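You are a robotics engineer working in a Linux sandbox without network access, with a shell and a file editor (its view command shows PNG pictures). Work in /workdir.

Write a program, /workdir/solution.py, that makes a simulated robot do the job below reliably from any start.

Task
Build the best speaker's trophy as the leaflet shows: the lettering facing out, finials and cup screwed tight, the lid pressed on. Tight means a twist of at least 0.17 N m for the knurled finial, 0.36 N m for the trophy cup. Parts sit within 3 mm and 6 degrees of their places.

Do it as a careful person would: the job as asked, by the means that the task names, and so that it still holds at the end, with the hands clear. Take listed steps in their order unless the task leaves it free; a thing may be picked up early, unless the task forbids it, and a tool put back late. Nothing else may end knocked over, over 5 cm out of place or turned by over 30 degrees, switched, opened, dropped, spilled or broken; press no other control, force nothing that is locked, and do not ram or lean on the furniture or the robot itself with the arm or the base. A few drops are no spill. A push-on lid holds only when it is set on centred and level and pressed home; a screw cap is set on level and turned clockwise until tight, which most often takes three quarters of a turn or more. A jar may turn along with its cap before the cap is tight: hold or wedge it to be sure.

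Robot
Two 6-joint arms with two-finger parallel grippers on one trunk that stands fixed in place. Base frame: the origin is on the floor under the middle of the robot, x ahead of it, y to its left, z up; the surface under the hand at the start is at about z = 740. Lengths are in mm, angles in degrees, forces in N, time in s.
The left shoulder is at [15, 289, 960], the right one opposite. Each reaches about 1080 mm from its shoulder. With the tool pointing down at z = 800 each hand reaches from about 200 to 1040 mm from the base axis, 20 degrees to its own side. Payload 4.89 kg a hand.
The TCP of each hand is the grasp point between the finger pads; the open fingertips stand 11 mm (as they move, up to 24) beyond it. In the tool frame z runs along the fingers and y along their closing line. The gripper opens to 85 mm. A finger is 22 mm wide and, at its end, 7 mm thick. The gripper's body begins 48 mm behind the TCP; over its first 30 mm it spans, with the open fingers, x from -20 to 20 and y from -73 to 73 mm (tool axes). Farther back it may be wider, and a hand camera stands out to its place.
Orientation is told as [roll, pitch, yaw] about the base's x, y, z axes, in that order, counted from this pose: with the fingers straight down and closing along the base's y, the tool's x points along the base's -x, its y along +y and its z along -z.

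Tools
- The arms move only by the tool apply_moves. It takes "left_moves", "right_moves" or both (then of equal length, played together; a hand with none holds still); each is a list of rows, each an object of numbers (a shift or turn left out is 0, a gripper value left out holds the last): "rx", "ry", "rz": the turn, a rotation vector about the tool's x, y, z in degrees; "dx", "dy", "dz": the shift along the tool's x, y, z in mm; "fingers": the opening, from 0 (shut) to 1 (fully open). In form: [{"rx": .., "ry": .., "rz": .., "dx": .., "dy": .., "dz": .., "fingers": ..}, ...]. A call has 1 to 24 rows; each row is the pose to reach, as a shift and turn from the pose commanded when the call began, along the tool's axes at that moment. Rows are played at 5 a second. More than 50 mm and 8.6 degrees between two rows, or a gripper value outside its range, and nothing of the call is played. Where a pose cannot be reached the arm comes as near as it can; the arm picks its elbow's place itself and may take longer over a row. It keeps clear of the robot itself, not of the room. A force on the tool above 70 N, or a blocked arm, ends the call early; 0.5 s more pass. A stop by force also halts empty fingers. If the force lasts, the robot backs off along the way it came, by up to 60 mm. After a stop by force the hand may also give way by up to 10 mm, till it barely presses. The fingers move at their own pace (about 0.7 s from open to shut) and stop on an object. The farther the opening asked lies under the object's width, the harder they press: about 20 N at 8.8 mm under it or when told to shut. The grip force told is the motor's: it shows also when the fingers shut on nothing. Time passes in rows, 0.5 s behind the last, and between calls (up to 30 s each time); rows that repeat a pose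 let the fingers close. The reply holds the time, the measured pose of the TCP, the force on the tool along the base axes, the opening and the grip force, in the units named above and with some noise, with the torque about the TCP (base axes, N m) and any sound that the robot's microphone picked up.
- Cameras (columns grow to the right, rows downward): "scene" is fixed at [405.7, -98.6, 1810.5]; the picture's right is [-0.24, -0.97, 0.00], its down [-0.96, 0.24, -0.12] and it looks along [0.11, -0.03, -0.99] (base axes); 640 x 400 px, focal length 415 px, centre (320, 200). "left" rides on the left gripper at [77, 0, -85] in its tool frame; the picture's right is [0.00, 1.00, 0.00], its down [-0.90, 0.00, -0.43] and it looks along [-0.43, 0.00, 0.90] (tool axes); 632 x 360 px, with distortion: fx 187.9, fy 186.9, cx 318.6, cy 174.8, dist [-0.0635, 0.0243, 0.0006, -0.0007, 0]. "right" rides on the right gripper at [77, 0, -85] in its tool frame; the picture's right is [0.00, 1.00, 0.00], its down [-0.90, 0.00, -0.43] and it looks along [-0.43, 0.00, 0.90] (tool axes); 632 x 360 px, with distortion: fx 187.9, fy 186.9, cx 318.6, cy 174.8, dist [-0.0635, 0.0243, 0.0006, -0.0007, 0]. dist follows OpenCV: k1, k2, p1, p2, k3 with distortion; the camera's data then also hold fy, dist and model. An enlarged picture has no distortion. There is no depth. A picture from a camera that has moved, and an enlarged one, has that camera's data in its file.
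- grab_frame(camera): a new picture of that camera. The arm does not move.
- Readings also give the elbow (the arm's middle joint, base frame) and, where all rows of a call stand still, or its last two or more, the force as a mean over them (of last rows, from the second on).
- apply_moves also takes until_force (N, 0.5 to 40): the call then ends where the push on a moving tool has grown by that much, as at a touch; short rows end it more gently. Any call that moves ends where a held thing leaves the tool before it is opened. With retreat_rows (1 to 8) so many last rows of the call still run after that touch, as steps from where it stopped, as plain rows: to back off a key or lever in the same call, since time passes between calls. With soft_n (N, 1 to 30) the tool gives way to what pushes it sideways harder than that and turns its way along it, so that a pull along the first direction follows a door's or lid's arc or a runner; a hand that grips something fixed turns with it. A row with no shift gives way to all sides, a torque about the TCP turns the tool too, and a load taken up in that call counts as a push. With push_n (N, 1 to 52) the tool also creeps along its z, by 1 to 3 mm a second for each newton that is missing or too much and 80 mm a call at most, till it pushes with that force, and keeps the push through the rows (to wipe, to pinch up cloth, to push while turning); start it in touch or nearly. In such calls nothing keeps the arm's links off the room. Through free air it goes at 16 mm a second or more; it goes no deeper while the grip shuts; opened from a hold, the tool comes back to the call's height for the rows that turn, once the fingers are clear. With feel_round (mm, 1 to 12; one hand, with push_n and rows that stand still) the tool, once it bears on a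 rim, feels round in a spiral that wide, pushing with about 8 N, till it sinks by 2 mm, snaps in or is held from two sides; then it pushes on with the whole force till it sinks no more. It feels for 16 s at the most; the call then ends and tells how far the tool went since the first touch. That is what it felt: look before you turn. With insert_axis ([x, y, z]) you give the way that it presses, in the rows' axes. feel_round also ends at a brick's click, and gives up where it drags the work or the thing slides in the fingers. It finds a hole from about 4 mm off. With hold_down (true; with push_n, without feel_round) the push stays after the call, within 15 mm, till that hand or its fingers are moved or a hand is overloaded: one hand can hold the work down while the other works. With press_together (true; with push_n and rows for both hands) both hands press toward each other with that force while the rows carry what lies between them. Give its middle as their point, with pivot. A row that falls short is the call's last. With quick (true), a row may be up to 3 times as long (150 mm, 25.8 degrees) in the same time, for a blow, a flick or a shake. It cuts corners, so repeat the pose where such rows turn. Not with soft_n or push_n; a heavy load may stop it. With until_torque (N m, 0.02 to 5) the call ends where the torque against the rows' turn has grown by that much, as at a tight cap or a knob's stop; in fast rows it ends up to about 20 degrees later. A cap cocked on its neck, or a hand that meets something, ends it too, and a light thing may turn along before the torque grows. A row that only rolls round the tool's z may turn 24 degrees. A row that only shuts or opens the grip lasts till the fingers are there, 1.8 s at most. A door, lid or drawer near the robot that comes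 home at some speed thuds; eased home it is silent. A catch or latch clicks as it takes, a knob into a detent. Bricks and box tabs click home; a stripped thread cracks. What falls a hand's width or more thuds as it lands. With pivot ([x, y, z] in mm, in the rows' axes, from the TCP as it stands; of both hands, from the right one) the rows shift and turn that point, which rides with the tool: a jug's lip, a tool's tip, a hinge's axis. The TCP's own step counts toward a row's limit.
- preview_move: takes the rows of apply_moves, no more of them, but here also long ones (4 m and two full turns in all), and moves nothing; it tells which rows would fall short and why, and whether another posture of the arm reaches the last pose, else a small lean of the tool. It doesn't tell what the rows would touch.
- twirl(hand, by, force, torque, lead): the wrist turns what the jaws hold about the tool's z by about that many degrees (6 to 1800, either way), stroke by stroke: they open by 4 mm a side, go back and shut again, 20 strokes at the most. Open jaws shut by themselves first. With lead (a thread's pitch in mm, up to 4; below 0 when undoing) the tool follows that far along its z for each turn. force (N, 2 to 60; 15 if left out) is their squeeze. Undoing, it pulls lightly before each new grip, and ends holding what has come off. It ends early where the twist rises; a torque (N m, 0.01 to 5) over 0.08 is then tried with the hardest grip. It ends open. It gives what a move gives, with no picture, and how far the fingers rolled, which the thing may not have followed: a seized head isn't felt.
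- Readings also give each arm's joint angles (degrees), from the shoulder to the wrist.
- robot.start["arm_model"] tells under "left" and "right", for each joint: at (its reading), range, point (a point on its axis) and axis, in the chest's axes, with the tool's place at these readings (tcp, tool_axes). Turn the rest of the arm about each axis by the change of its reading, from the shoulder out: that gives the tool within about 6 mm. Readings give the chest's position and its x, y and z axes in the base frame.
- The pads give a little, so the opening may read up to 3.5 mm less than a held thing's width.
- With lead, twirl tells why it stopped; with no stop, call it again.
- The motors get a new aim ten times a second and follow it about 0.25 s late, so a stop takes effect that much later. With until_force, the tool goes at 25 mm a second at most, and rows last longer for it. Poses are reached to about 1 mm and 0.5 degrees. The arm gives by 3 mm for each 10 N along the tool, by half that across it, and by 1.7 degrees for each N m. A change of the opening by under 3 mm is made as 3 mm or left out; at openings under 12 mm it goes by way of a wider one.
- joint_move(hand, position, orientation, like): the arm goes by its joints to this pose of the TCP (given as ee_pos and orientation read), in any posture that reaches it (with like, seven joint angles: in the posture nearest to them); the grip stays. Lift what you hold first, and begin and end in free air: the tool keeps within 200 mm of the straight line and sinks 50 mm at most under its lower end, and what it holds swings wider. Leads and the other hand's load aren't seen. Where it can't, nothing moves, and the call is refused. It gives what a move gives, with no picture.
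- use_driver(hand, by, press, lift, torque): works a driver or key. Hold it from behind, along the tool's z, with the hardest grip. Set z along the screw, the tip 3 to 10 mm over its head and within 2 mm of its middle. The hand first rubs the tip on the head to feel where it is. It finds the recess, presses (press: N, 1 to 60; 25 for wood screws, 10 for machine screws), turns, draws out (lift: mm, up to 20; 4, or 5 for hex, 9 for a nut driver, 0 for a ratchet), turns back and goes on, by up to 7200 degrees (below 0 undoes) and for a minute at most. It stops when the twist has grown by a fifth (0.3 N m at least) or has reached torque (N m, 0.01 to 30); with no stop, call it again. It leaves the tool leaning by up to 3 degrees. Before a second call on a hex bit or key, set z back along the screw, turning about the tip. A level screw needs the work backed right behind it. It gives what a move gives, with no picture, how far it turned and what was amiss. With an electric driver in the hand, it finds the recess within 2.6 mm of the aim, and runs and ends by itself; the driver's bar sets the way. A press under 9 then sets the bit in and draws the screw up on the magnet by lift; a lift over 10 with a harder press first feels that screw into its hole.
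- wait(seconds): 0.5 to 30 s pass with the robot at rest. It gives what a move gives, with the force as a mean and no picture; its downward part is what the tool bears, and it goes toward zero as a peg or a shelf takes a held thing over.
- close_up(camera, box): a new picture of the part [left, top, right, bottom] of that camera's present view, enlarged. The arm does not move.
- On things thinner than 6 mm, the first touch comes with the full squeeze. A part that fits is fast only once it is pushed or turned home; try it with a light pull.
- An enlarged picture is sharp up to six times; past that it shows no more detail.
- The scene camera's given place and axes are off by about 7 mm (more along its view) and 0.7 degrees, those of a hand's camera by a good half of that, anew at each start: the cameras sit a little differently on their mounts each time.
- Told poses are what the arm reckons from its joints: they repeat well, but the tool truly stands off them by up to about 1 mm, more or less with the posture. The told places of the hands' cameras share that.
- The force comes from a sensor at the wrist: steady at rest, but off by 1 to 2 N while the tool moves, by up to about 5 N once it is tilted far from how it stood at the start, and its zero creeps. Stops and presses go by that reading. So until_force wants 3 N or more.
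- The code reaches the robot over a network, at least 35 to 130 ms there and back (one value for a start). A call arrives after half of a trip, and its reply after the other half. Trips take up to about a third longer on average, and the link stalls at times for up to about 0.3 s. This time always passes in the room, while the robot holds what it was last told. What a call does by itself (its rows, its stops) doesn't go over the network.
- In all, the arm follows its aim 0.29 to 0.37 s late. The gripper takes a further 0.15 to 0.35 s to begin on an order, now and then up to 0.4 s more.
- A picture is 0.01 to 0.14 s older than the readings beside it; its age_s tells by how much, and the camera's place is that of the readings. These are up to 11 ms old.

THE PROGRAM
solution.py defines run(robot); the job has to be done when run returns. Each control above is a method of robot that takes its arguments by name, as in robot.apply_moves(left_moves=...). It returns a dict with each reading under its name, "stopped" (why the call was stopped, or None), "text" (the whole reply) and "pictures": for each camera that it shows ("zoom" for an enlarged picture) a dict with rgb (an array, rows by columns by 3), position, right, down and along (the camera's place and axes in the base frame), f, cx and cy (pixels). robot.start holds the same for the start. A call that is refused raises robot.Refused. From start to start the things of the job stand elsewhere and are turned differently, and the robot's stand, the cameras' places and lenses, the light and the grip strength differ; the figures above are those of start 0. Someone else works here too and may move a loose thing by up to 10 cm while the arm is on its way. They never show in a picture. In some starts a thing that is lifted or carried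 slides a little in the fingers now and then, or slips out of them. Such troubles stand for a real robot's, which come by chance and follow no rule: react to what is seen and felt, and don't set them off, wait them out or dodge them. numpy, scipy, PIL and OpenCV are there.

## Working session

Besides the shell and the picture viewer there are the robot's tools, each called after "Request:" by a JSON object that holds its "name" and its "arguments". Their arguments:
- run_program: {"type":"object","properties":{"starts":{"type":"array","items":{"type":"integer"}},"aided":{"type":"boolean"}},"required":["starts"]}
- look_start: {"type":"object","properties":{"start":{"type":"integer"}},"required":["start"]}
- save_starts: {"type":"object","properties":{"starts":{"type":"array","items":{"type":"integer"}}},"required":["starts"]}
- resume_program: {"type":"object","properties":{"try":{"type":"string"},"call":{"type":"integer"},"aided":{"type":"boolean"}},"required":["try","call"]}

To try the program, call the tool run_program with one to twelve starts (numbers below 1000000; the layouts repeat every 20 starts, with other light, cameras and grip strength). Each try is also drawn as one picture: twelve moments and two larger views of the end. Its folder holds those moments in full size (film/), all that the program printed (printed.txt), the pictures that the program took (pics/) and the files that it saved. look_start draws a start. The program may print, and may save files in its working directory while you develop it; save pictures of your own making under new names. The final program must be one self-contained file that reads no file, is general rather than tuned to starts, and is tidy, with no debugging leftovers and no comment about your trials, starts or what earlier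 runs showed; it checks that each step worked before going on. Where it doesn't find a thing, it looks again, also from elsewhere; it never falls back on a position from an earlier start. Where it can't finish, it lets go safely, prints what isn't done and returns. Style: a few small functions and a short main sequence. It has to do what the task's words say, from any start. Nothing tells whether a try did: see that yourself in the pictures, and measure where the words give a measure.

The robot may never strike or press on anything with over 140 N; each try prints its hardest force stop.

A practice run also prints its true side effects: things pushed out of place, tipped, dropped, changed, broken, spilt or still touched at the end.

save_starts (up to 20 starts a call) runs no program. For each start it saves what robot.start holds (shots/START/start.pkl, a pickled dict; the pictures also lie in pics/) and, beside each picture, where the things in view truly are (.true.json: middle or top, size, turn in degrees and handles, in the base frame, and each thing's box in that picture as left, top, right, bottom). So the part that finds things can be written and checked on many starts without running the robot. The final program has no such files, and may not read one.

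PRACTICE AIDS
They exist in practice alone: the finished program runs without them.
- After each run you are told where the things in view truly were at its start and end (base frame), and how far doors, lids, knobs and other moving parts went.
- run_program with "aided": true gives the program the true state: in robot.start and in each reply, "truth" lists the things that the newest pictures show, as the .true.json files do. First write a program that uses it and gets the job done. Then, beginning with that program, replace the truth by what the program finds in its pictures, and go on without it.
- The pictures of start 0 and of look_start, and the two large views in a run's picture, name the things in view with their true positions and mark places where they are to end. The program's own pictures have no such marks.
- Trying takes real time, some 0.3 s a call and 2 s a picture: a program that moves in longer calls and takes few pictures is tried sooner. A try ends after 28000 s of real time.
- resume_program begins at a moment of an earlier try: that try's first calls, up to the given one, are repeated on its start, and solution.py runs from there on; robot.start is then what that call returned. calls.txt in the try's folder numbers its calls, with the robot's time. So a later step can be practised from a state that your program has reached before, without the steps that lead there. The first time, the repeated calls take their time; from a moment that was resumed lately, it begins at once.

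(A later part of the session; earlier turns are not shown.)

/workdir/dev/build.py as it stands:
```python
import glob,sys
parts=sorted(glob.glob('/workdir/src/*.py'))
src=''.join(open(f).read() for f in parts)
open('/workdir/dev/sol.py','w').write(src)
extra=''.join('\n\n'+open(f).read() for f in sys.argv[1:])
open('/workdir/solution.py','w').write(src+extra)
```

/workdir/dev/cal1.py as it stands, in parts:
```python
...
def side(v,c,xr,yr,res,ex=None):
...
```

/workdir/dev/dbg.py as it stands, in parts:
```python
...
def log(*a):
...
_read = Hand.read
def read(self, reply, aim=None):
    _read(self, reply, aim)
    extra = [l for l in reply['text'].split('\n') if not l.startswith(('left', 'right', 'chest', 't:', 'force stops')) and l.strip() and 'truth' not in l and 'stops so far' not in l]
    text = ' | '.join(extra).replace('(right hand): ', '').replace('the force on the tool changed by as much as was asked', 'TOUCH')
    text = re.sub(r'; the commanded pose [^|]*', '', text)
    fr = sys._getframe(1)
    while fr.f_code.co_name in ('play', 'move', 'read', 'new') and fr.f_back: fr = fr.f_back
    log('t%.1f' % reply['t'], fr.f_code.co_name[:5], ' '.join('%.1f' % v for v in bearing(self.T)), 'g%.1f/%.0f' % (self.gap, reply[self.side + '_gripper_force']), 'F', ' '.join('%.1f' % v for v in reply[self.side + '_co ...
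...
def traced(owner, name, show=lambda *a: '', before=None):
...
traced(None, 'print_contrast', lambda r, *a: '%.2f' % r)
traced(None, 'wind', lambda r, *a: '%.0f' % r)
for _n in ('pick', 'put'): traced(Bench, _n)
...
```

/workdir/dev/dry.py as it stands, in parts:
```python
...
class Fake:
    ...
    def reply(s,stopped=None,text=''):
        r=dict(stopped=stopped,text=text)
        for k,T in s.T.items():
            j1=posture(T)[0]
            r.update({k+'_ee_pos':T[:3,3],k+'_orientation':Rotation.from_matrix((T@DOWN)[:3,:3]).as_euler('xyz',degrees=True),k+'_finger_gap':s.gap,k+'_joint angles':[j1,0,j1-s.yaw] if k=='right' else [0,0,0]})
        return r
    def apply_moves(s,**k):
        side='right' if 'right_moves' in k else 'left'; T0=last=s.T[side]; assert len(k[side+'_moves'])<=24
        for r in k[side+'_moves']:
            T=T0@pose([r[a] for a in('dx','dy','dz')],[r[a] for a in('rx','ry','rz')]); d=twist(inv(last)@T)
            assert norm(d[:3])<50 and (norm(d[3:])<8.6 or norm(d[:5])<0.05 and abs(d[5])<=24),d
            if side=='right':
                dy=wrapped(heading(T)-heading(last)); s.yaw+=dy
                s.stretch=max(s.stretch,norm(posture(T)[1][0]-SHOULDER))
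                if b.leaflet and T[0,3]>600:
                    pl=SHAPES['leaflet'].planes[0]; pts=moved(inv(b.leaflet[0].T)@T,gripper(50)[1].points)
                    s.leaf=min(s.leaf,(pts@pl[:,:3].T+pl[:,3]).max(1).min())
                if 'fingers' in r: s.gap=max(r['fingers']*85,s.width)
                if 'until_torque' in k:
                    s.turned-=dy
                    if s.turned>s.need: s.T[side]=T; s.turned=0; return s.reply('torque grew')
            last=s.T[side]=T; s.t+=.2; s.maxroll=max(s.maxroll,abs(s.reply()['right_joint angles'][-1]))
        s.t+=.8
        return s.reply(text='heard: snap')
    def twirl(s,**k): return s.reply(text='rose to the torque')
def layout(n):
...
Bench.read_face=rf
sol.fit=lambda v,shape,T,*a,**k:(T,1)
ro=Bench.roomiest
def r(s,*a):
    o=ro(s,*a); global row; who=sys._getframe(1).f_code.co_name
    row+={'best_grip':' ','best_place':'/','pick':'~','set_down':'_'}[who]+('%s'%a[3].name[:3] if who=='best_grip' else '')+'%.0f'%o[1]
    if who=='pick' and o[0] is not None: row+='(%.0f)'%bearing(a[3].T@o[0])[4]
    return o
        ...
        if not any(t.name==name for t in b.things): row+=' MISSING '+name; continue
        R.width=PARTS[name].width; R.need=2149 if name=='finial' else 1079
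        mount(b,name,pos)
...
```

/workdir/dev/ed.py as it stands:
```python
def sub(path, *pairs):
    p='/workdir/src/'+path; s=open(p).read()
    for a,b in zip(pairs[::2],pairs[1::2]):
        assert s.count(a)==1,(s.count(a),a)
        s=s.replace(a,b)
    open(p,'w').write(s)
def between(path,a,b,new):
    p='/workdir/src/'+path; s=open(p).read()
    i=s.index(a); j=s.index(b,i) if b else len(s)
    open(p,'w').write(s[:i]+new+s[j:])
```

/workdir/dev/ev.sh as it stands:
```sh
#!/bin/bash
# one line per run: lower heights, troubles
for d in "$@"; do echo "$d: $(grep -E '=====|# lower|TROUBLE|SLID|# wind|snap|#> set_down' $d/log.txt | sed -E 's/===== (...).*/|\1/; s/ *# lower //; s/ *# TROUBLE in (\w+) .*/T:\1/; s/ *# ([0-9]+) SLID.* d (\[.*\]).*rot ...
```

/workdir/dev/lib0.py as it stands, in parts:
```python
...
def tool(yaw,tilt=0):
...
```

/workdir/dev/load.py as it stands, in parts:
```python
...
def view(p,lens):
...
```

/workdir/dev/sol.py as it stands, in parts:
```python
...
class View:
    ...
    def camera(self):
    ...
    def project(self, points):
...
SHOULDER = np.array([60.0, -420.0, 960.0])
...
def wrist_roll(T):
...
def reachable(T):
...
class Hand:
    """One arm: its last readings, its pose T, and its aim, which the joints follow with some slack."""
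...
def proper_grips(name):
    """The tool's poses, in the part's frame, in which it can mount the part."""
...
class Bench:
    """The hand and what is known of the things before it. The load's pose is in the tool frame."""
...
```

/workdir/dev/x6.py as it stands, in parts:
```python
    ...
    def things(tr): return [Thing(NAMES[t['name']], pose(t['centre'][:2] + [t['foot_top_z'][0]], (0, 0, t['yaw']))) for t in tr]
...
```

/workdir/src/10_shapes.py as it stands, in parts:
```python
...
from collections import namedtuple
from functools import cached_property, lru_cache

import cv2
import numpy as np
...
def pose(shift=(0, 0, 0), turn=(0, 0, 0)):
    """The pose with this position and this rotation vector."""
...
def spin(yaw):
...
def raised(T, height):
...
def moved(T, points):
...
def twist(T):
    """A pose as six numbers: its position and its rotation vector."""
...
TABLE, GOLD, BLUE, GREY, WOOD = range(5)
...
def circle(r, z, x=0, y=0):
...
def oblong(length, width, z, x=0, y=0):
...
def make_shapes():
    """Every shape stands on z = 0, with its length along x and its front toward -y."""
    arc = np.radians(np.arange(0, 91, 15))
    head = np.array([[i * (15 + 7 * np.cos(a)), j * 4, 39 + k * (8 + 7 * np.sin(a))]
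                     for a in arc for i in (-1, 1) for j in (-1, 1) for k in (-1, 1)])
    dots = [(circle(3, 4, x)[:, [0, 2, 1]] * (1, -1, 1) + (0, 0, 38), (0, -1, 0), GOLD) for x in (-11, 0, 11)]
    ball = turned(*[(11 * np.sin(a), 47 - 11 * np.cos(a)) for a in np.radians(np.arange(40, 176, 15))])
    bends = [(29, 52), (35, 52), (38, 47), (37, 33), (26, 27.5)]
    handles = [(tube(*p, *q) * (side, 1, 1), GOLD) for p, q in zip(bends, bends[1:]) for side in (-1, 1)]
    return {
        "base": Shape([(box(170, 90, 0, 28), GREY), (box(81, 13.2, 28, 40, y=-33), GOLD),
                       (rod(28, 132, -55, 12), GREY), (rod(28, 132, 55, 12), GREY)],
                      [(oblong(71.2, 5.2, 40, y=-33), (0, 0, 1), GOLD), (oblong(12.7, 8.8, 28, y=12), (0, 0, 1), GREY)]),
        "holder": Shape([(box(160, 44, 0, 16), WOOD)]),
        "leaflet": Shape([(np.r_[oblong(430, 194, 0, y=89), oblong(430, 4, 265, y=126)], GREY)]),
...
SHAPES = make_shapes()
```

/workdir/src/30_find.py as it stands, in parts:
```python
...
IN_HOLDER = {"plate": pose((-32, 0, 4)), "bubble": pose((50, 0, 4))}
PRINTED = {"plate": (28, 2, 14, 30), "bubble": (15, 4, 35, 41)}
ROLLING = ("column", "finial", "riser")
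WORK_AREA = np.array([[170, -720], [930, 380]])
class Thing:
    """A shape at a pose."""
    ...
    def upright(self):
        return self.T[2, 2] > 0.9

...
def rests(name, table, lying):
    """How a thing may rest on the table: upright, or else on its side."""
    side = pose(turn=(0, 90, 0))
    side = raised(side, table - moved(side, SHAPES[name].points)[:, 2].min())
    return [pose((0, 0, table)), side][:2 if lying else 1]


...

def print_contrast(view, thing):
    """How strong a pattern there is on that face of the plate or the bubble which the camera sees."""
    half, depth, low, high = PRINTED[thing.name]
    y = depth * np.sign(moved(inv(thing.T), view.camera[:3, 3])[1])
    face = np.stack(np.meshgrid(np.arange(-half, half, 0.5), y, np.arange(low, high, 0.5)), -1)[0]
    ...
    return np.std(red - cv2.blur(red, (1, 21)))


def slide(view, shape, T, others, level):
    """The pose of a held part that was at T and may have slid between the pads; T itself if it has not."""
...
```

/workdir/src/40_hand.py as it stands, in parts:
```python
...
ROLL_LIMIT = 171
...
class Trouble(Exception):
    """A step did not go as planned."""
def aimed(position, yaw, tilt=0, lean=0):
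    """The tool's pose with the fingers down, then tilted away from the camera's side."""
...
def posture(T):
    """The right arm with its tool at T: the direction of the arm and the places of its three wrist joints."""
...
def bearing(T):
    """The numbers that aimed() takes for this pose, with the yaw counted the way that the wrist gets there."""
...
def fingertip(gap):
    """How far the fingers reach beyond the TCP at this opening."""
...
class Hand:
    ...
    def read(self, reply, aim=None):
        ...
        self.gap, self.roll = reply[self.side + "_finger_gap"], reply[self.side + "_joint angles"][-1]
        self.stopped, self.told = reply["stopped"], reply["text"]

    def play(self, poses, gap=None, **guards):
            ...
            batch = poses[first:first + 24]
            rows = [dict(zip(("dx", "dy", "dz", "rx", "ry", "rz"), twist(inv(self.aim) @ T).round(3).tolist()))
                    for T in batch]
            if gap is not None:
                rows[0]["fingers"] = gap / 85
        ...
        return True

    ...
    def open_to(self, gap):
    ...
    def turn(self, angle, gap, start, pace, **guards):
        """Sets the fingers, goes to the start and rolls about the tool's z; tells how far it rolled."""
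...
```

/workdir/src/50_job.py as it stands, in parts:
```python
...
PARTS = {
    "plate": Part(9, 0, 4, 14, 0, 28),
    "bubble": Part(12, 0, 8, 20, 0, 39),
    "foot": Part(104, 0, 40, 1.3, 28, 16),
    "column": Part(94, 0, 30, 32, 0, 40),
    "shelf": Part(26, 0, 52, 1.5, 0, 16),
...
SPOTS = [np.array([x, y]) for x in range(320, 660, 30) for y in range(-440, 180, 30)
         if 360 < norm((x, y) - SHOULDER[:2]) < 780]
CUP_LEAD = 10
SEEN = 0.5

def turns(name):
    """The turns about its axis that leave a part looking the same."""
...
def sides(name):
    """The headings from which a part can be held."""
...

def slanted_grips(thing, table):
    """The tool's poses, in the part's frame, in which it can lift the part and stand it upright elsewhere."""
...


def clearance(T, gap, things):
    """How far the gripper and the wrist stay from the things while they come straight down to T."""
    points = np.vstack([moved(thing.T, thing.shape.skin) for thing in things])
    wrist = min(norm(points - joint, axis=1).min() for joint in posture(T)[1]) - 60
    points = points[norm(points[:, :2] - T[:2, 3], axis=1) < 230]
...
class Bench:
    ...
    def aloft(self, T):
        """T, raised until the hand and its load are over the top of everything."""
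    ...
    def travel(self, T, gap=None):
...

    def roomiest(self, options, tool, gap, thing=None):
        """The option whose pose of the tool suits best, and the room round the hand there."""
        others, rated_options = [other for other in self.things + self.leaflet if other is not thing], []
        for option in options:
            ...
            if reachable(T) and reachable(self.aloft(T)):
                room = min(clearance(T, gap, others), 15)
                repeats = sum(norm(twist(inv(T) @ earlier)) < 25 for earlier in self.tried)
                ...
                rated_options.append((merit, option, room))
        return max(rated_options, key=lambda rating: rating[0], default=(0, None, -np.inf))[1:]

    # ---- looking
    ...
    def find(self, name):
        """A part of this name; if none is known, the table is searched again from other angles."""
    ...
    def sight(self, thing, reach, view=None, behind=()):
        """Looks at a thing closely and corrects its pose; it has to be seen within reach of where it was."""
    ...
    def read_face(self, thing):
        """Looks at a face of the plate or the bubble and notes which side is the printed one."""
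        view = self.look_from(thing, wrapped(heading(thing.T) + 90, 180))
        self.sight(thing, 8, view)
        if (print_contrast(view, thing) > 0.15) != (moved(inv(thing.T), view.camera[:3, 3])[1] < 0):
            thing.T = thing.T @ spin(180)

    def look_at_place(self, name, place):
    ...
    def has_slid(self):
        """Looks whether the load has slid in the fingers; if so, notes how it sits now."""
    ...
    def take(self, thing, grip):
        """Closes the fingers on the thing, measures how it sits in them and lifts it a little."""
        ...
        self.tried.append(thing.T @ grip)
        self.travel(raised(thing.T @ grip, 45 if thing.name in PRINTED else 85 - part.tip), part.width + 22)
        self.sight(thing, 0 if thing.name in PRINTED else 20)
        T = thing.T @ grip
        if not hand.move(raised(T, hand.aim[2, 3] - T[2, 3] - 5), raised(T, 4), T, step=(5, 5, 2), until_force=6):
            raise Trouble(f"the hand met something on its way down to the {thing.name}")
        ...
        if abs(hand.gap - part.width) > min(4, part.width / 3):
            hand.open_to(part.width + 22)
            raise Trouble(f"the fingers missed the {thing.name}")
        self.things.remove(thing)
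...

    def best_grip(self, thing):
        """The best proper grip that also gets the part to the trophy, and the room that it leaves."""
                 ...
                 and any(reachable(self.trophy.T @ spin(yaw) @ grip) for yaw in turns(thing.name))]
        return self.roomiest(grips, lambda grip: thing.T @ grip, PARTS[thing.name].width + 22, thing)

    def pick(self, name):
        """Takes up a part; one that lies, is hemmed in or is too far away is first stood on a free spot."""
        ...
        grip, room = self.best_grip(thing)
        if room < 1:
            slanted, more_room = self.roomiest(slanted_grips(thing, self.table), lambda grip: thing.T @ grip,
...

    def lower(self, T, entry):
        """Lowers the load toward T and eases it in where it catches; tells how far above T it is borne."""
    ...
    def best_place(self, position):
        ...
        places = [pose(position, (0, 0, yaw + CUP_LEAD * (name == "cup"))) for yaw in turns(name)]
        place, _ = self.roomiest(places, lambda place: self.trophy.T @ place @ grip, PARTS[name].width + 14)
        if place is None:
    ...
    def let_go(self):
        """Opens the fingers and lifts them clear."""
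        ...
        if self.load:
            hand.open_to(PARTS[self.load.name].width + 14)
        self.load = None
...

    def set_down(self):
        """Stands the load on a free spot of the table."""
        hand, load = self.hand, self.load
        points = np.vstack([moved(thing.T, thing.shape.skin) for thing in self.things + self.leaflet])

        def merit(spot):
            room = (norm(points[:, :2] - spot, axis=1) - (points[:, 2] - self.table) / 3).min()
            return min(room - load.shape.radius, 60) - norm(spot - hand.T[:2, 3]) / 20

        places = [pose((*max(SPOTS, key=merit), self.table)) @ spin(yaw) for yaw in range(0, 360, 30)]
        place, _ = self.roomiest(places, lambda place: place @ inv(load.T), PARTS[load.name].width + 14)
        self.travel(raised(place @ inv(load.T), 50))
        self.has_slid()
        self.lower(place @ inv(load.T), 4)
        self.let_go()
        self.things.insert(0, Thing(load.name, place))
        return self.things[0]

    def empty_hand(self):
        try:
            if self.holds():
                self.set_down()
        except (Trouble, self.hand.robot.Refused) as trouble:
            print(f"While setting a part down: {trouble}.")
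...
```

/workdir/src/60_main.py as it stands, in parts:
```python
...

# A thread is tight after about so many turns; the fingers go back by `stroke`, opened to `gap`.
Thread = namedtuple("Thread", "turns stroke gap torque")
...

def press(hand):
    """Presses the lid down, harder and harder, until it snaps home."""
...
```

```bash
cd /workdir/dev; export OMP_NUM_THREADS=1; cp -r ../src ../src_before_021; cat > e21.py <<'E'
from ed import *
sub('10_shapes.py',
'''    dots = [(circle(3, 4, x)[:, [0, 2, 1]] * (1, -1, 1) + (0, 0, 38), (0, -1, 0), GOLD) for x in (-11, 0, 11)]
''','''    dots = [(circle(3, 4 * side, x, 38)[:, [0, 2, 1]], (0, side, 0), GOLD) for x in (-11, 0, 11) for side in (-1, 1)]
''')
sub('30_find.py',
'''PRINTED = {"plate": (28, 2, 14, 30), "bubble": (15, 4, 35, 41)}
''','',
'''    side = pose(turn=(0, 90, 0))
''','''    side = pose(turn=(0, 90, 0)) @ pose(-SHAPES[name].middle)
''')
between('30_find.py','def print_contrast','def slide','''def print_contrast(view, T):
    """How strong a pattern there is on that face of the plate at T which the camera sees."""
    y = 2 * np.sign(moved(inv(T), view.camera[:3, 3])[1])
    face = np.stack(np.meshgrid(np.arange(-28, 28, 0.5), y, np.arange(14, 30, 0.5)), -1)[0]
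    red = np.log(cv2.remap(view.rgb[..., 0], view.project(moved(T, face)).astype(np.float32), None, 1) + 8)
    return np.std(red - cv2.blur(red, (1, 21)))


''')
sub('40_hand.py',
'''        self.stopped, self.told = reply["stopped"], reply["text"]
''','''        self.torque, self.stopped, self.told = reply[self.side + "_ft_torque"][2], reply["stopped"], reply["text"]

    def rows(self, poses):
        names = ("dx", "dy", "dz", "rx", "ry", "rz")
        return [dict(zip(names, twist(inv(self.aim) @ T).round(3).tolist())) for T in poses]

    def can_go(self, *stations):
        """Whether the arm would get to the first station and on through the others."""
        way = [aimed(at[:3], *at[3:]) for at in np.linspace(bearing(self.aim), bearing(stations[0]), 9)[1:-1]]
        preview = self.robot.preview_move(**{self.side + "_moves": self.rows(way + list(stations))})
        return "fall short" not in preview["text"]
''',
'''            rows = [dict(zip(("dx", "dy", "dz", "rx", "ry", "rz"), twist(inv(self.aim) @ T).round(3).tolist()))
                    for T in batch]
''','''            rows = self.rows(batch)
''')
between('50_job.py','def slanted_grips','def clearance','''def slanted_grips(thing, table, slants):
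    """Ways to lift a part with the tool slanted against its axis: the part's pose and the tool's."""
    part, reversible = PARTS[thing.name], not thing.upright and thing.name != "finial"
    for rest in [thing.T, thing.T @ pose(2 * thing.shape.middle, (180, 0, 0))][:1 + reversible]:
        for yaw, slant in product(sides(thing.name) if thing.upright else (0, 180), np.outer(slants, (-1, 1)).flat):
            T = rest @ aimed((0, 0, part.hold), yaw, slant) @ pose((0, 0, 9 - fingertip(part.width)))
            if T[2, 2] < -0.65:
                lowest = moved(T, oblong(22, 1, fingertip(part.width)))[:, 2].min()
                yield rest, raised(T, max(table + 2 - lowest, 0))


''')
sub('10_shapes.py','from functools import cached_property, lru_cache\n','from functools import cached_property, lru_cache\nfrom itertools import product\n')
sub('50_job.py',
'for joint in posture(T)[1]) - 60','for joint in posture(T)[1]) - 75',
'''    def roomiest(self, options, tool, gap, thing=None):
        """The option whose pose of the tool suits best, and the room round the hand there."""
''','''    def roomiest(self, options, tool, thing):
        """The option whose pose of the tool suits best for handling the thing, and the room round the hand there."""
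''',
'room = min(clearance(T, gap, others), 15)','room = min(clearance(T, PARTS[thing.name].width + PLAY, others), 15)',
'''        return max(rated_options, key=lambda rating: rating[0], default=(0, None, -np.inf))[1:]
''','''        for _, option, room in sorted(rated_options, key=lambda rating: -rating[0])[:12]:
            if self.hand.can_go(self.aloft(tool(option)), tool(option)):
                return option, room
        return None, -np.inf
''',
'CUP_LEAD = 10\n','PLAY = 16\nCUP_LEAD = 10\n',
'''        """Looks at a face of the plate or the bubble and notes which side is the printed one."""
''','''        """Sights the plate or the bubble by its face; of the plate in its holder, notes the lettered side."""
''',
'''        if (print_contrast(view, thing) > 0.15) != (moved(inv(thing.T), view.camera[:3, 3])[1] < 0):
            thing.T = thing.T @ spin(180)
''','''        if thing.name == "plate" and thing.T[2, 3] > self.table + 1:
            if (print_contrast(view, thing.T) > 0.15) != (moved(inv(thing.T), view.camera[:3, 3])[1] < 0):
                thing.T = thing.T @ spin(180)
''',
'''45 if thing.name in PRINTED else 85 - part.tip), part.width + 22)
        self.sight(thing, 0 if thing.name in PRINTED else 20)
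        T = thing.T @ grip
''','''45 if thing.name in IN_HOLDER else 85 - part.tip), part.width + 22)
        self.sight(thing, 3 if thing.name in IN_HOLDER else 20)
        T = thing.T @ grip
        hand.open_to(part.width + PLAY)
''',
'''            hand.open_to(part.width + 22)
''','''            hand.open_to(part.width + PLAY)
''',
'lambda grip: thing.T @ grip, PARTS[thing.name].width + 22, thing)','lambda grip: thing.T @ grip, thing)',
'self.trophy.T @ place @ grip, PARTS[name].width + 14)','self.trophy.T @ place @ grip, self.load)',
'hand.open_to(PARTS[self.load.name].width + 14)','hand.open_to(PARTS[self.load.name].width + PLAY)')
between('50_job.py','    def pick(self','    def lower','''    def shift(self, thing, room):
        """Moves a part to a free spot, upright if it can, provided that a slanted grip leaves more room."""
        for slants in ((15, 30, 45), (90,)):
            way, more_room = self.roomiest(slanted_grips(thing, self.table, slants), lambda way: way[1], thing)
            if more_room > max(room + 2, 4 if 45 in slants and not thing.upright else -10):
                thing.T = way[0]
                self.take(thing, inv(way[0]) @ way[1])
                return self.set_down()
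        return thing

    def pick(self, name):
        """Takes up a part; one that lies, is hemmed in or is too far away is first stood on a free spot."""
        thing = self.find(name)
        if name in IN_HOLDER:
            self.read_face(thing)
        grip, room = self.best_grip(thing)
        for _ in range(1 if thing.upright else 2):
            if room < 3:
                thing = self.shift(thing, room)
                grip, room = self.best_grip(thing)
        if grip is None:
            raise Trouble(f"the {name} cannot be gripped where it is")
        self.take(thing, grip)

''')
between('50_job.py','    def set_down','    def empty_hand','''    def set_down(self):
        """Stands the load on a free spot; one that is held crosswise is laid so that it can be stood up next."""
        hand, load, lying = self.hand, self.load, abs(self.load.T[2, 2]) < 0.3
        points = np.vstack([moved(thing.T, thing.shape.skin) for thing in self.things + self.leaflet])

        def merit(spot):
            room = (norm(points[:, :2] - spot, axis=1) - (points[:, 2] - self.table) / 3).min()
            return min(room - load.shape.radius, 60 + 40 * lying) - norm(spot - hand.T[:2, 3]) / 20

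        spot, rest = pose((*max(SPOTS, key=merit), 0)), rests(load.name, self.table, lying)[-1]
        pivot = pose((0, 0, PARTS[load.name].hold))
        grip = pivot @ pose(turn=(0, 45 * lying, 0)) @ inv(load.T @ pivot)
        place, _ = self.roomiest([spot @ spin(yaw) @ rest for yaw in range(0, 360, 30)], lambda T: T @ grip, load)
        if place is None:
            raise Trouble(f"there is no free spot for the {load.name}")
        self.travel(raised(place @ inv(load.T), 50))
        self.has_slid()
        self.lower(place @ inv(load.T), 4)
        self.let_go()
        self.things.insert(0, Thing(load.name, place))
        return self.things[0]

''')
between('60_main.py','# A thread is tight','def press','''# A thread takes about so many turns and is tight at the twist `tight`. It is tightened by `step` at a time;
# for a new grip the fingers go back by `stroke`, opened to `gap`.
Thread = namedtuple("Thread", "turns tight step stroke gap")
THREADS = {"finial": Thread(6, 0.17, 6, 340, 36), "cup": Thread(3, 0.36, 4, 180, 85)}


def wind(hand, thread, angle, pace, **guards):
    """Turns what stands between the fingers, stroke by stroke, until it stops; tells how far it went."""
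    way, turned, height = np.sign(angle), 0, hand.T[2, 3]
    for _ in range(20):
        if way * hand.roll > ROLL_LIMIT - 8:
            start = raised(hand.T, height - turned / 360 - hand.T[2, 3] + 0.7)
            hand.turn(-way * thread.stroke, thread.gap, start, 23)
        turned += hand.turn(way * min(ROLL_LIMIT - way * hand.roll, abs(angle - turned)), 0, hand.aim, pace, **guards)
        if hand.stopped or abs(angle - turned) < 10:
            break
    return turned


def screw(hand, thread):
    """Runs the part down its thread and tightens it step by step, until the twist is ample or grows no more."""
    zero, turned, felt = hand.torque, 0, [0]
    while len(felt) < 40 and felt[-1] < 1.45 * thread.tight and sum(np.array(felt) > thread.tight / 2) < 6:
        free_run = 360 * thread.turns - 30 - turned
        if free_run > 10 and felt[-1] < thread.tight / 2:
            turned += wind(hand, thread, free_run, 23, push_n=3, until_torque=thread.tight + 0.15)
        turned += wind(hand, thread, thread.step, 3)
        felt.append(hand.torque - zero)
    if len(felt) == 40 or turned < 300 * thread.turns:
        wind(hand, thread, -turned - 90, 23, push_n=3)
        raise Trouble("the thread did not run tight")
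    print(f"Screwed down by {turned:.0f} degrees; the twist at rest was {max(felt):.2f} N m.")


''')
E
python e21.py && cd .. && python dev/build.py && cd dev && python - <<'E'
s=open('dry.py').read()
s=s.replace("k+'_finger_gap':s.gap,","k+'_finger_gap':s.gap,k+'_ft_torque':[0,0,max(s.turned-s.need+10,0)*0.03 if hasattr(s,'need') else 0],")
s=s.replace("""                if 'until_torque' in k:
                    s.turned-=dy
                    if s.turned>s.need: s.T[side]=T; s.turned=0; return s.reply('torque grew')
""","""                if sys._getframe(2).f_code.co_name=='turn' and k[side+'_moves'][0].get('fingers')==0: s.turned-=dy
""")
s=s.replace("    def twirl(s,**k): return s.reply(text='rose to the torque')","    def preview_move(s,**k): return dict(text='ok')")
s=s.replace("'pick':'~'","'shift':'~'").replace("a[3].name","a[2].name").replace("who=='pick'","who=='shift'").replace("a[3].T@o[0]","o[0][1]")
s=s.replace("R.need=2149","R.turned=0; R.need=2149")
s=s.replace("sol.fit=","sol.print=lambda *a:None if 'Screwed' in a[0] else print(*a)\nsol.fit=")
open('dry.py','w').write(s)
E
timeout 550 python dry.py 0 1 2 3 4 5 6 7 8 9 10 11 12 13 14 15 16 17 18 19
```

```text
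0  pla2~5(*)_* pla*/7 bub8/8 foo*/3 foo*/4 col*/10 col*/11 she*/* fin*/6 fin*/6 ris*/5 cup*/* lid*/12 t643 j171 d743 leaf99 cpu16
1  pla2~5(*)_* pla*/7 bub8/8 foo*/4 foo*/3 col*/10 col*/11 she12/* fin*/6 fin*/6 ris*/5 cup*/* lid*/12 t641 j171 d761 leaf20 cpu22
2  pla2~5(*)_* pla*/7 bub8/8 foo*/3 foo*/4 col*/10 col*/11 she*/* fin*/6 fin*/6 ris*/5 cup*/* lid*/12 t653 j171 d694 leaf67 cpu23
3  pla2~5(*)_* pla*/7 bub8/8 foo*/3 foo*/4 col*/10 col*/11 she*/* fin*/6 fin*/6 ris7/5 cup*/* lid*/12 t647 j171 d798 leaf53 cpu21
4  pla2~5(*)_* pla*/7 bub8/8 foo13/4 foo*/3 col*/10 col*/11 she*/* fin*/6 fin*/6 ris*/5 cup*/* lid*/12 t657 j171 d766 leaf45 cpu20
Trying the plate again: the plate cannot be gripped where it is.Traceback (most recent call last):
  File "/workdir/dev/sol.py", line 1078, in mount
    bench.pick(name)
    ~~~~~~~~~~^^^^^^
  File "/workdir/dev/sol.py", line 919, in pick
    raise Trouble(f"the {name} cannot be gripped where it is")
sol.Trouble: the plate cannot be gripped where it is

During handling of the above exception, another exception occurred:

Traceback (most recent call last):
  File "/workdir/dev/dry.py", line 55, in <module>
    mount(b,name,pos)
    ~~~~~^^^^^^^^^^^^
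  File "/workdir/dev/sol.py", line 1090, in mount
    recover(bench, name, place)
    ~~~~~~~^^^^^^^^^^^^^^^^^^^^
  File "/workdir/dev/sol.py", line 1066, in recover
    bench.survey()
    ~~~~~~~~~~~~^^
  File "/workdir/dev/sol.py", line 785, in survey
    views = list(self.overlook(roll))
  File "/workdir/dev/sol.py", line 754, in overlook
    yield self.hand.picture(box)
          ~~~~~~~~~~~~~~~~~^^^^^
  File "/workdir/dev/sol.py", line 624, in picture
    reply = self.robot.close_up(camera=self.side, box=[int(side) for side in box])
            ^^^^^^^^^^^^^^^^^^^
AttributeError: 'Fake' object has no attribute 'close_up'
```

```bash
cd /workdir/dev; export OMP_NUM_THREADS=1; python - <<'E'
import dry
from dry import *
R=Fake(); b=Bench(Hand(R,'right')); dry.b=b; dry.row=''; b.things,b.leaflet=layout(5); b.trophy=[t for t in b.things if t.name=='base'][0]
R.width=4; R.need=0
print(twist(b.trophy.T),[ (t.name,twist(t.T).round()) for t in b.things if t.name=='plate'])
try: b.pick('plate')
except Trouble as e: print(e)
print(dry.row)
th=b.things[0]; print(th.name,twist(th.T))
for g in proper_grips('plate'):
    for T in (th.T@g,b.aloft(th.T@g),b.trophy.T@g): print(reachable(T),bearing(T),wrist_roll(T),norm(posture(T)[1][0]-SHOULDER))
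E
```

```text
[ 515. -180.  740.   -0.   -0. -162.] [('plate', array([ 685., -214.,  744.,    0.,    0.,  -74.]))]
the plate cannot be gripped where it is
 pla2~5(-15)_15 pla-inf
plate [560. 160. 740.   0.   0.  30.]
True [560.   160.   778.62  30.    -0.     0.  ] 9.234430542894955 656.932299048121
True [560.  160.  934.7  30.   -0.    0. ] 9.234430542894955 689.0892758912414
False [ 515.   -180.    778.62 -162.     -0.      0.  ] 174.82666815534094 401.5290706766876
False [560.   160.   778.62 210.    -0.     0.  ] -170.76556945710502 656.932299048121
False [560.  160.  934.7 210.   -0.    0. ] -170.76556945710502 689.0892758912414
True [ 515.   -180.    778.62   18.     -0.      0.  ] -5.17333184465906 401.5290706766876
```

```bash
cd /workdir/dev; export OMP_NUM_THREADS=1; python - <<'E'
from ed import *
between('50_job.py','    def best_grip','    def shift','''    def mounting_grips(self, name):
        """The proper grips with which the arm also gets the part to the trophy."""
        return [grip for grip in proper_grips(name)
                if any(reachable(self.trophy.T @ spin(yaw) @ grip) for yaw in turns(name))]

    def best_grip(self, thing):
        """The best grip for mounting the part, and the room that it leaves."""
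        return self.roomiest(self.mounting_grips(thing.name) * thing.upright, lambda grip: thing.T @ grip, thing)

''')
sub('50_job.py','if room < 3:','if room < 1:',
'''        pivot = pose((0, 0, PARTS[load.name].hold))
        grip = pivot @ pose(turn=(0, 45 * lying, 0)) @ inv(load.T @ pivot)
        place, _ = self.roomiest([spot @ spin(yaw) @ rest for yaw in range(0, 360, 30)], lambda T: T @ grip, load)
''','''        places, later = [spot @ spin(yaw) @ rest for yaw in range(0, 360, 30)], self.mounting_grips(load.name)
        places = [T for T in places if lying or any(reachable(T @ grip) for grip in later)] or places
        pivot = pose((0, 0, PARTS[load.name].hold))
        grip = pivot @ pose(turn=(0, 45 * lying, 0)) @ inv(load.T @ pivot)
        place, _ = self.roomiest(places, lambda T: T @ grip, load)
''')
sub('30_find.py','return self.T[2, 2] > 0.9','return bool(self.T[2, 2] > 0.9)')
E
cd ..; python dev/build.py; cd dev; timeout 570 python dry.py 0 1 2 3 4 5 6 7 8 9 10 11 12 13 14 15 16 17 18 19
```

```text
0  pla2/7 bub8/8 foo*/3 foo*/4 col*/10 col*/11 she*/* fin*/6 fin*/6 ris*/5 cup*/* lid*/12 t611 j171 d743 leaf99 cpu17
1  pla2/7 bub8/8 foo*/4 foo*/3 col*/10 col*/11 she12/* fin*/6 fin*/6 ris*/5 cup*/* lid*/12 t616 j171 d761 leaf20 cpu19
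2  pla2/7 bub8/8 foo*/3 foo*/4 col*/10 col*/11 she*/* fin*/6 fin*/6 ris*/5 cup*/* lid*/12 t622 j171 d676 leaf67 cpu19
3  pla2/7 bub8/8 foo*/3 foo*/4 col*/10 col*/11 she*/* fin*/6 fin*/6 ris7/5 cup*/* lid*/12 t622 j171 d798 leaf51 cpu19
4  pla2/7 bub8/8 foo13/4 foo*/3 col*/10 col*/11 she*/* fin*/6 fin*/6 ris*/5 cup*/* lid*/12 t627 j171 d766 leaf42 cpu21
5  pla2/7 bub8/8 foo*/4 foo*/3 col*/10 col*/11 she*/* fin*/6 fin-inf~*(-*)_* fin*/6 ris*/5 cup*/* lid*/12 t653 j171 d768 leaf35 cpu21
6  pla2/7 bub8/8 foo*/3 foo*/4 col*/10 col*/11 she-inf~*(*)_* she*/* fin*/6 fin*/6 ris5/5 cup*/* lid*/12 t627 j171 d779 leaf16 cpu22
7  pla2/7 bub8/8 foo*/3 foo*/4 col*/10 col*/11 she*/* fin*/6 fin*/6 ris*/5 cup*/* lid*/12 t598 j171 d709 leaf31 cpu22
8  pla2/7 bub8/8 foo*/3 foo*/4 col*/10 col*/11 she*/* fin-4~*(*)_* fin*/6 fin5/6 ris*/5 cup*/* lid*/12 t642 j171 d696 leaf32 cpu25
9  pla2/7 bub8/8 foo*/4 foo*/3 col*/10 col*/11 she*/* fin14/6 fin*/6 ris*/5 cup*/* lid*/12 t638 j171 d764 leaf99 cpu18
10  pla2/7 bub8/8 foo*/3 foo*/4 col*/10 col*/11 she*/* fin*/6 fin*/6 ris14/5 cup*/* lid*/12 t606 j171 d783 leaf71 cpu20
11  pla2/7 bub8/8 foo*/3 foo*/4 col*/10 col*/11 she*/* fin*/6 fin*/6 ris*/5 cup8/* lid*/12 t594 j171 d782 leaf18 cpu24
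12  pla2/7 bub8/8 foo*/3 foo*/4 col*/10 col*/11 she*/* fin*/6 fin*/6 ris*/5 cup*/* lid*/12 t612 j171 d766 leaf45 cpu21
13  pla2/7 bub8/8 foo13/3 foo*/4 col*/10 col*/11 she*/* fin*/6 fin-4~*(*)_* fin*/6 ris*/5 cup*/* lid*/12 t646 j171 d760 leaf37 cpu25
14  pla2/7 bub8/8 foo*/3 foo*/4 col*/10 col*/11 she13/* fin*/6 fin*/6 ris*/5 cup*/* lid*/12 t614 j171 d759 leaf22 cpu19
15  pla2/7 bub8/8 foo*/3 foo*/4 col*/10 col*/11 she*/* fin*/6 fin*/6 ris*/5 cup*/* lid*/12 t602 j171 d752 leaf22 cpu19
16  pla2/7 bub6/8 foo*/3 foo*/4 col*/10 col*/11 she*/* fin*/6 fin*/6 ris*/5 cup*/* lid9/12 t600 j171 d796 leaf28 cpu24
17  pla2/7 bub8/8 foo12/3 foo*/4 col*/10 col*/11 she-inf~*(*)_* she*/* fin*/6 fin*/6 ris*/5 cup*/* lid*/12 t626 j171 d787 leaf32 cpu24
18  pla2/7 bub8/8 foo*/4 foo*/3 col*/10 col*/11 she*/* fin*/6 fin-inf~*(-*)_* fin*/6 ris*/5 cup*/* lid*/12 t645 j171 d793 leaf17 cpu18
19  pla2/7 bub8/8 foo*/3 foo*/4 col*/10 col*/11 she*/* fin*/6 fin*/6 ris-inf~*(-*)_* ris*/5 cup*/* lid*/12 t647 j171 d787 leaf37 cpu17
```

```bash
cd /workdir; python - <<'E'
s=open('dev/dbg.py').read()
s=s.replace("traced(None, 'wind', lambda r, *a: '%.0f' % r)","""def true_yaw(hand):
    near = [t for t in (hand.truth or []) if t['name'] in ('knurled finial', 'trophy cup', 'trophy base') and norm(np.array(t['centre'][:2]) - hand.T[:2, 3]) < 14]
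    return ' '.join('%s %.1f z%.2f' % (t['name'][-3:], t['yaw'], t['centre'][2]) for t in near)
traced(None, 'wind', lambda r, hand, *a: '%.0f q%.2f %s' % (r, hand.torque, true_yaw(hand)))""")
s=s.replace("    _read(self, reply, aim)\n","    _read(self, reply, aim); self.truth = reply.get('truth')\n")
s+='''
_can = Hand.can_go
def can_go(self, *st):
    r = _can(self, *st)
    if not r: log('  # NOGO', bearing(st[-1]).round())
    return r
Hand.can_go = can_go
'''
open('dev/dbg.py','w').write(s)
s=open('dev/ev.sh').read()
s=s.replace("# wind|snap","# wind [0-9-]{3}|NOGO|snap").replace("s/ *# wind /w/;","s/ *# wind ([0-9-]+).*/w\\1/; s/.*NOGO.*/nogo/;")
open('dev/ev.sh','w').write(s)
E
python dev/build.py dev/dbg.py dev/x9.py; python -c "import ast;ast.parse(open('solution.py').read())"
```

```text
(no output)
```

Request:
{"name": "run_program", "arguments": {"starts": [81,91,92,95], "aided": true}}

```text
start 81: the program ran to its end; ended at 470 s after 146 calls; force stops 0; side effects: none; picture: runs/022_start81/film.png
truly, at the start (base frame, mm): trophy base middle [555.0, -111.0, 806.0], turned 117.0 degrees; engraved plate middle [677.0, -71.0, 761.0], turned -85.0 degrees; speech bubble middle [684.0, -152.0, 771.0], turned -85.0 degrees; column foot middle [467.0, 105.0, 745.0], turned -85.0 degrees; trophy column middle [422.0, 2.0, 774.0], turned 146.0 degrees; column foot middle [568.0, 73.0, 745.0], turned -77.0 degrees; trophy column middle [430.0, -229.0, 774.0], turned -8.0 degrees; marble shelf middle [722.0, 74.0, 762.0], turned -92.0 degrees; short riser middle [595.0, -325.0, 751.0], turned 54.0 degrees; knurled finial middle [540.0, -382.0, 753.0], turned -16.0 degrees; knurled finial middle [702.0, -242.0, 753.0], turned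 84.0 degrees; trophy cup middle [356.0, -151.0, 769.0], turned 160.0 degrees; trophy lid middle [664.0, -307.0, 769.0], turned -176.0 degrees; plate holder middle [680.0, -102.0, 748.0], turned -85.0 degrees; leaflet middle [875.0, -77.0, 873.0], turned -92.0 degrees
truly, at the end (base frame, mm): trophy base middle [555.0, -111.0, 806.0], turned 117.0 degrees; engraved plate middle [320.0, 101.0, 757.0], turned -120.0 degrees; speech bubble middle [684.0, -152.0, 771.0], turned -85.0 degrees; column foot middle [467.0, 105.0, 745.0], turned -85.0 degrees; trophy column middle [422.0, 2.0, 774.0], turned 146.0 degrees; column foot middle [568.0, 73.0, 745.0], turned -77.0 degrees; trophy column middle [430.0, -229.0, 774.0], turned -8.0 degrees; marble shelf middle [722.0, 74.0, 762.0], turned -92.0 degrees; short riser middle [595.0, -325.0, 751.0], turned 54.0 degrees; knurled finial middle [540.0, -382.0, 753.0], turned -16.0 degrees; knurled finial middle [702.0, -242.0, 753.0], turned 84.0 degrees; trophy cup middle [356.0, -151.0, 769.0], turned 160.0 degrees; trophy lid middle [664.0, -307.0, 769.0], turned -176.0 degrees
Trying the plate again: forced slide.
Trying the plate again: the arm did not get through: None.
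Trying the plate again: the arm did not get through: None.
Trying the plate again: the arm did not get through: None.
Trying the plate again: the arm did not get through: None.
Trying the plate again: the arm did not get through: None.
Trying the plate again: the arm did not get through: None.
Stopped: the plate could not be mounted. Not done: plate, bubble, foot, foot, column, column, shelf, finial, finial, riser, cup, lid.

start 91: the program ran to its end; ended at 496 s after 170 calls; force stops 0; side effects: none; picture: runs/022_start91/film.png
truly, at the start (base frame, mm): trophy base middle [593.0, -142.0, 806.0], turned -91.0 degrees; engraved plate middle [688.0, -61.0, 761.0], turned -85.0 degrees; speech bubble middle [695.0, -143.0, 771.0], turned -85.0 degrees; column foot middle [547.0, 33.0, 745.0], turned 14.0 degrees; trophy column middle [584.0, 185.0, 774.0], turned -1.0 degrees; column foot middle [576.0, 115.0, 745.0], turned 161.0 degrees; trophy column middle [728.0, 109.0, 774.0], turned 12.0 degrees; marble shelf middle [375.0, 29.0, 762.0], turned -108.0 degrees; short riser middle [483.0, -289.0, 751.0], turned 76.0 degrees; knurled finial middle [481.0, -203.0, 753.0], turned 111.0 degrees; knurled finial middle [429.0, -309.0, 753.0], turned -5.0 degrees; trophy cup middle [573.0, -301.0, 769.0], turned 3.0 degrees; trophy lid middle [393.0, -235.0, 769.0], turned 80.0 degrees; plate holder middle [691.0, -93.0, 748.0], turned -85.0 degrees; leaflet middle [839.0, -136.0, 873.0], turned -90.0 degrees
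truly, at the end (base frame, mm): trophy base middle [593.0, -142.0, 806.0], turned -91.0 degrees; engraved plate middle [545.0, -394.0, 742.0], turned -177.0 degrees; speech bubble middle [695.0, -143.0, 771.0], turned -85.0 degrees; column foot middle [547.0, 33.0, 745.0], turned 14.0 degrees; trophy column middle [584.0, 185.0, 774.0], turned -1.0 degrees; column foot middle [576.0, 115.0, 745.0], turned 161.0 degrees; trophy column middle [728.0, 109.0, 774.0], turned 12.0 degrees; marble shelf middle [375.0, 29.0, 762.0], turned -108.0 degrees; short riser middle [483.0, -289.0, 751.0], turned 76.0 degrees; knurled finial middle [481.0, -203.0, 753.0], turned 111.0 degrees; knurled finial middle [429.0, -309.0, 753.0], turned -5.0 degrees; trophy cup middle [573.0, -301.0, 769.0], turned 3.0 degrees; trophy lid middle [393.0, -235.0, 769.0], turned 80.0 degrees
Trying the plate again: forced slide.
Trying the plate again: the arm did not get through: stopped in row 11 (right hand): the held thing left the tool; the commanded pose is now the measured one.
Trying the plate again: the plate is not where it was.
Trying the plate again: the plate is not where it was.
Trying the plate again: the plate is not where it was.
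Trying the plate again: the plate is not where it was.
Trying the plate again: the plate is not where it was.
Stopped: the plate could not be mounted. Not done: plate, bubble, foot, foot, column, column, shelf, finial, finial, riser, cup, lid.

start 92: the program ran to its end; ended at 1414 s after 576 calls; force stops 0; side effects: none; picture: runs/022_start92/film.png
truly, at the start (base frame, mm): trophy base middle [526.0, -86.0, 806.0], turned -89.0 degrees; engraved plate middle [663.0, -63.0, 761.0], turned -116.0 degrees; speech bubble middle [627.0, -136.0, 771.0], turned -116.0 degrees; column foot middle [391.0, 9.0, 745.0], turned 98.0 degrees; trophy column middle [546.0, 70.0, 774.0], turned 124.0 degrees; column foot middle [419.0, -93.0, 745.0], turned -35.0 degrees; trophy column middle [566.0, 172.0, 774.0], turned -100.0 degrees; marble shelf middle [645.0, 190.0, 762.0], turned 86.0 degrees; short riser middle [559.0, -233.0, 751.0], turned 76.0 degrees; knurled finial middle [444.0, -301.0, 753.0], turned -15.0 degrees; knurled finial middle [583.0, -379.0, 753.0], turned 32.0 degrees; trophy cup middle [393.0, -219.0, 769.0], turned 117.0 degrees; trophy lid middle [689.0, -248.0, 769.0], turned 77.0 degrees; plate holder middle [649.0, -91.0, 748.0], turned -116.0 degrees; leaflet middle [849.0, -213.0, 873.0], turned -86.0 degrees
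truly, at the end (base frame, mm): trophy base middle [526.0, -86.0, 806.0], turned -89.0 degrees; engraved plate middle [493.0, -87.0, 788.0], turned -89.0 degrees; speech bubble middle [538.0, -86.0, 783.0], turned -89.0 degrees; column foot middle [538.0, -31.0, 773.0], turned 144.0 degrees; trophy column middle [537.0, -31.0, 812.0], turned 117.0 degrees; column foot middle [539.0, -141.0, 773.0], turned -52.0 degrees; trophy column middle [539.0, -141.0, 812.0], turned 8.0 degrees; marble shelf middle [539.0, -87.0, 868.0], turned 91.0 degrees; short riser middle [559.0, -233.0, 751.0], turned 76.0 degrees; knurled finial middle [312.0, -267.0, 753.0], turned -108.0 degrees; knurled finial middle [538.0, -31.0, 871.0], turned 60.0 degrees; trophy cup middle [393.0, -219.0, 769.0], turned 117.0 degrees; trophy lid middle [689.0, -248.0, 769.0], turned 77.0 degrees
Trying the plate again: forced slide.
Trying the bubble again: forced slide.
Trying the column again: forced drop.
Trying the column again: forced drop.
Trying the finial again: forced drop.
Screwed down by 2178 degrees; the twist at rest was 0.30 N m.
Trying the finial again: the finial cannot be gripped where it is.
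Trying the finial again: the finial cannot be gripped where it is.
Trying the finial again: the finial cannot be gripped where it is.
Trying the finial again: the finial cannot be gripped where it is.
Trying the finial again: the finial cannot be gripped where it is.
Trying the finial again: the finial cannot be gripped where it is.
Trying the finial again: the finial cannot be gripped where it is.
Stopped: the finial could not be mounted. Not done: finial, riser, cup, lid.

start 95: the program ran to its end; ended at 942 s after 373 calls; force stops 0; side effects: none; picture: runs/022_start95/film.png
truly, at the start (base frame, mm): trophy base middle [567.0, -94.0, 806.0], turned -93.0 degrees; engraved plate middle [711.0, -43.0, 761.0], turned -81.0 degrees; speech bubble middle [723.0, -124.0, 771.0], turned -81.0 degrees; column foot middle [402.0, -149.0, 745.0], turned 173.0 degrees; trophy column middle [520.0, -247.0, 774.0], turned -138.0 degrees; column foot middle [466.0, -1.0, 745.0], turned 109.0 degrees; trophy column middle [399.0, 148.0, 774.0], turned 78.0 degrees; marble shelf middle [697.0, 114.0, 762.0], turned -97.0 degrees; short riser middle [366.0, -349.0, 751.0], turned -173.0 degrees; knurled finial middle [439.0, -320.0, 753.0], turned -129.0 degrees; knurled finial middle [687.0, -225.0, 753.0], turned -154.0 degrees; trophy cup middle [606.0, -294.0, 769.0], turned 56.0 degrees; trophy lid middle [622.0, -428.0, 769.0], turned -65.0 degrees; plate holder middle [716.0, -74.0, 748.0], turned -81.0 degrees; leaflet middle [872.0, -107.0, 873.0], turned -90.0 degrees
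truly, at the end (base frame, mm): trophy base middle [567.0, -94.0, 806.0], turned -93.0 degrees; engraved plate middle [534.0, -91.0, 788.0], turned -93.0 degrees; speech bubble middle [579.0, -94.0, 783.0], turned -93.0 degrees; column foot middle [575.0, -149.0, 773.0], turned 81.0 degrees; trophy column middle [610.0, -227.0, 755.0], turned 103.0 degrees; column foot middle [582.0, -39.0, 773.0], turned 62.0 degrees; trophy column middle [399.0, 148.0, 774.0], turned 78.0 degrees; marble shelf middle [697.0, 114.0, 762.0], turned -97.0 degrees; short riser middle [366.0, -349.0, 751.0], turned -173.0 degrees; knurled finial middle [439.0, -320.0, 753.0], turned -129.0 degrees; knurled finial middle [687.0, -225.0, 753.0], turned -154.0 degrees; trophy cup middle [607.0, -294.0, 769.0], turned 54.0 degrees; trophy lid middle [622.0, -428.0, 769.0], turned -65.0 degrees
Trying the plate again: forced slide.
Trying the bubble again: forced slide.
Trying the column again: forced drop.
Trying the column again: the column cannot be gripped where it is.
Trying the column again: the column cannot be gripped where it is.
Trying the column again: the column cannot be gripped where it is.
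Trying the column again: the column cannot be gripped where it is.
Trying the column again: the column cannot be gripped where it is.
Trying the column again: the column cannot be gripped where it is.
Stopped: the column could not be mounted. Not done: column, column, shelf, finial, finial, riser, cup, lid.
```

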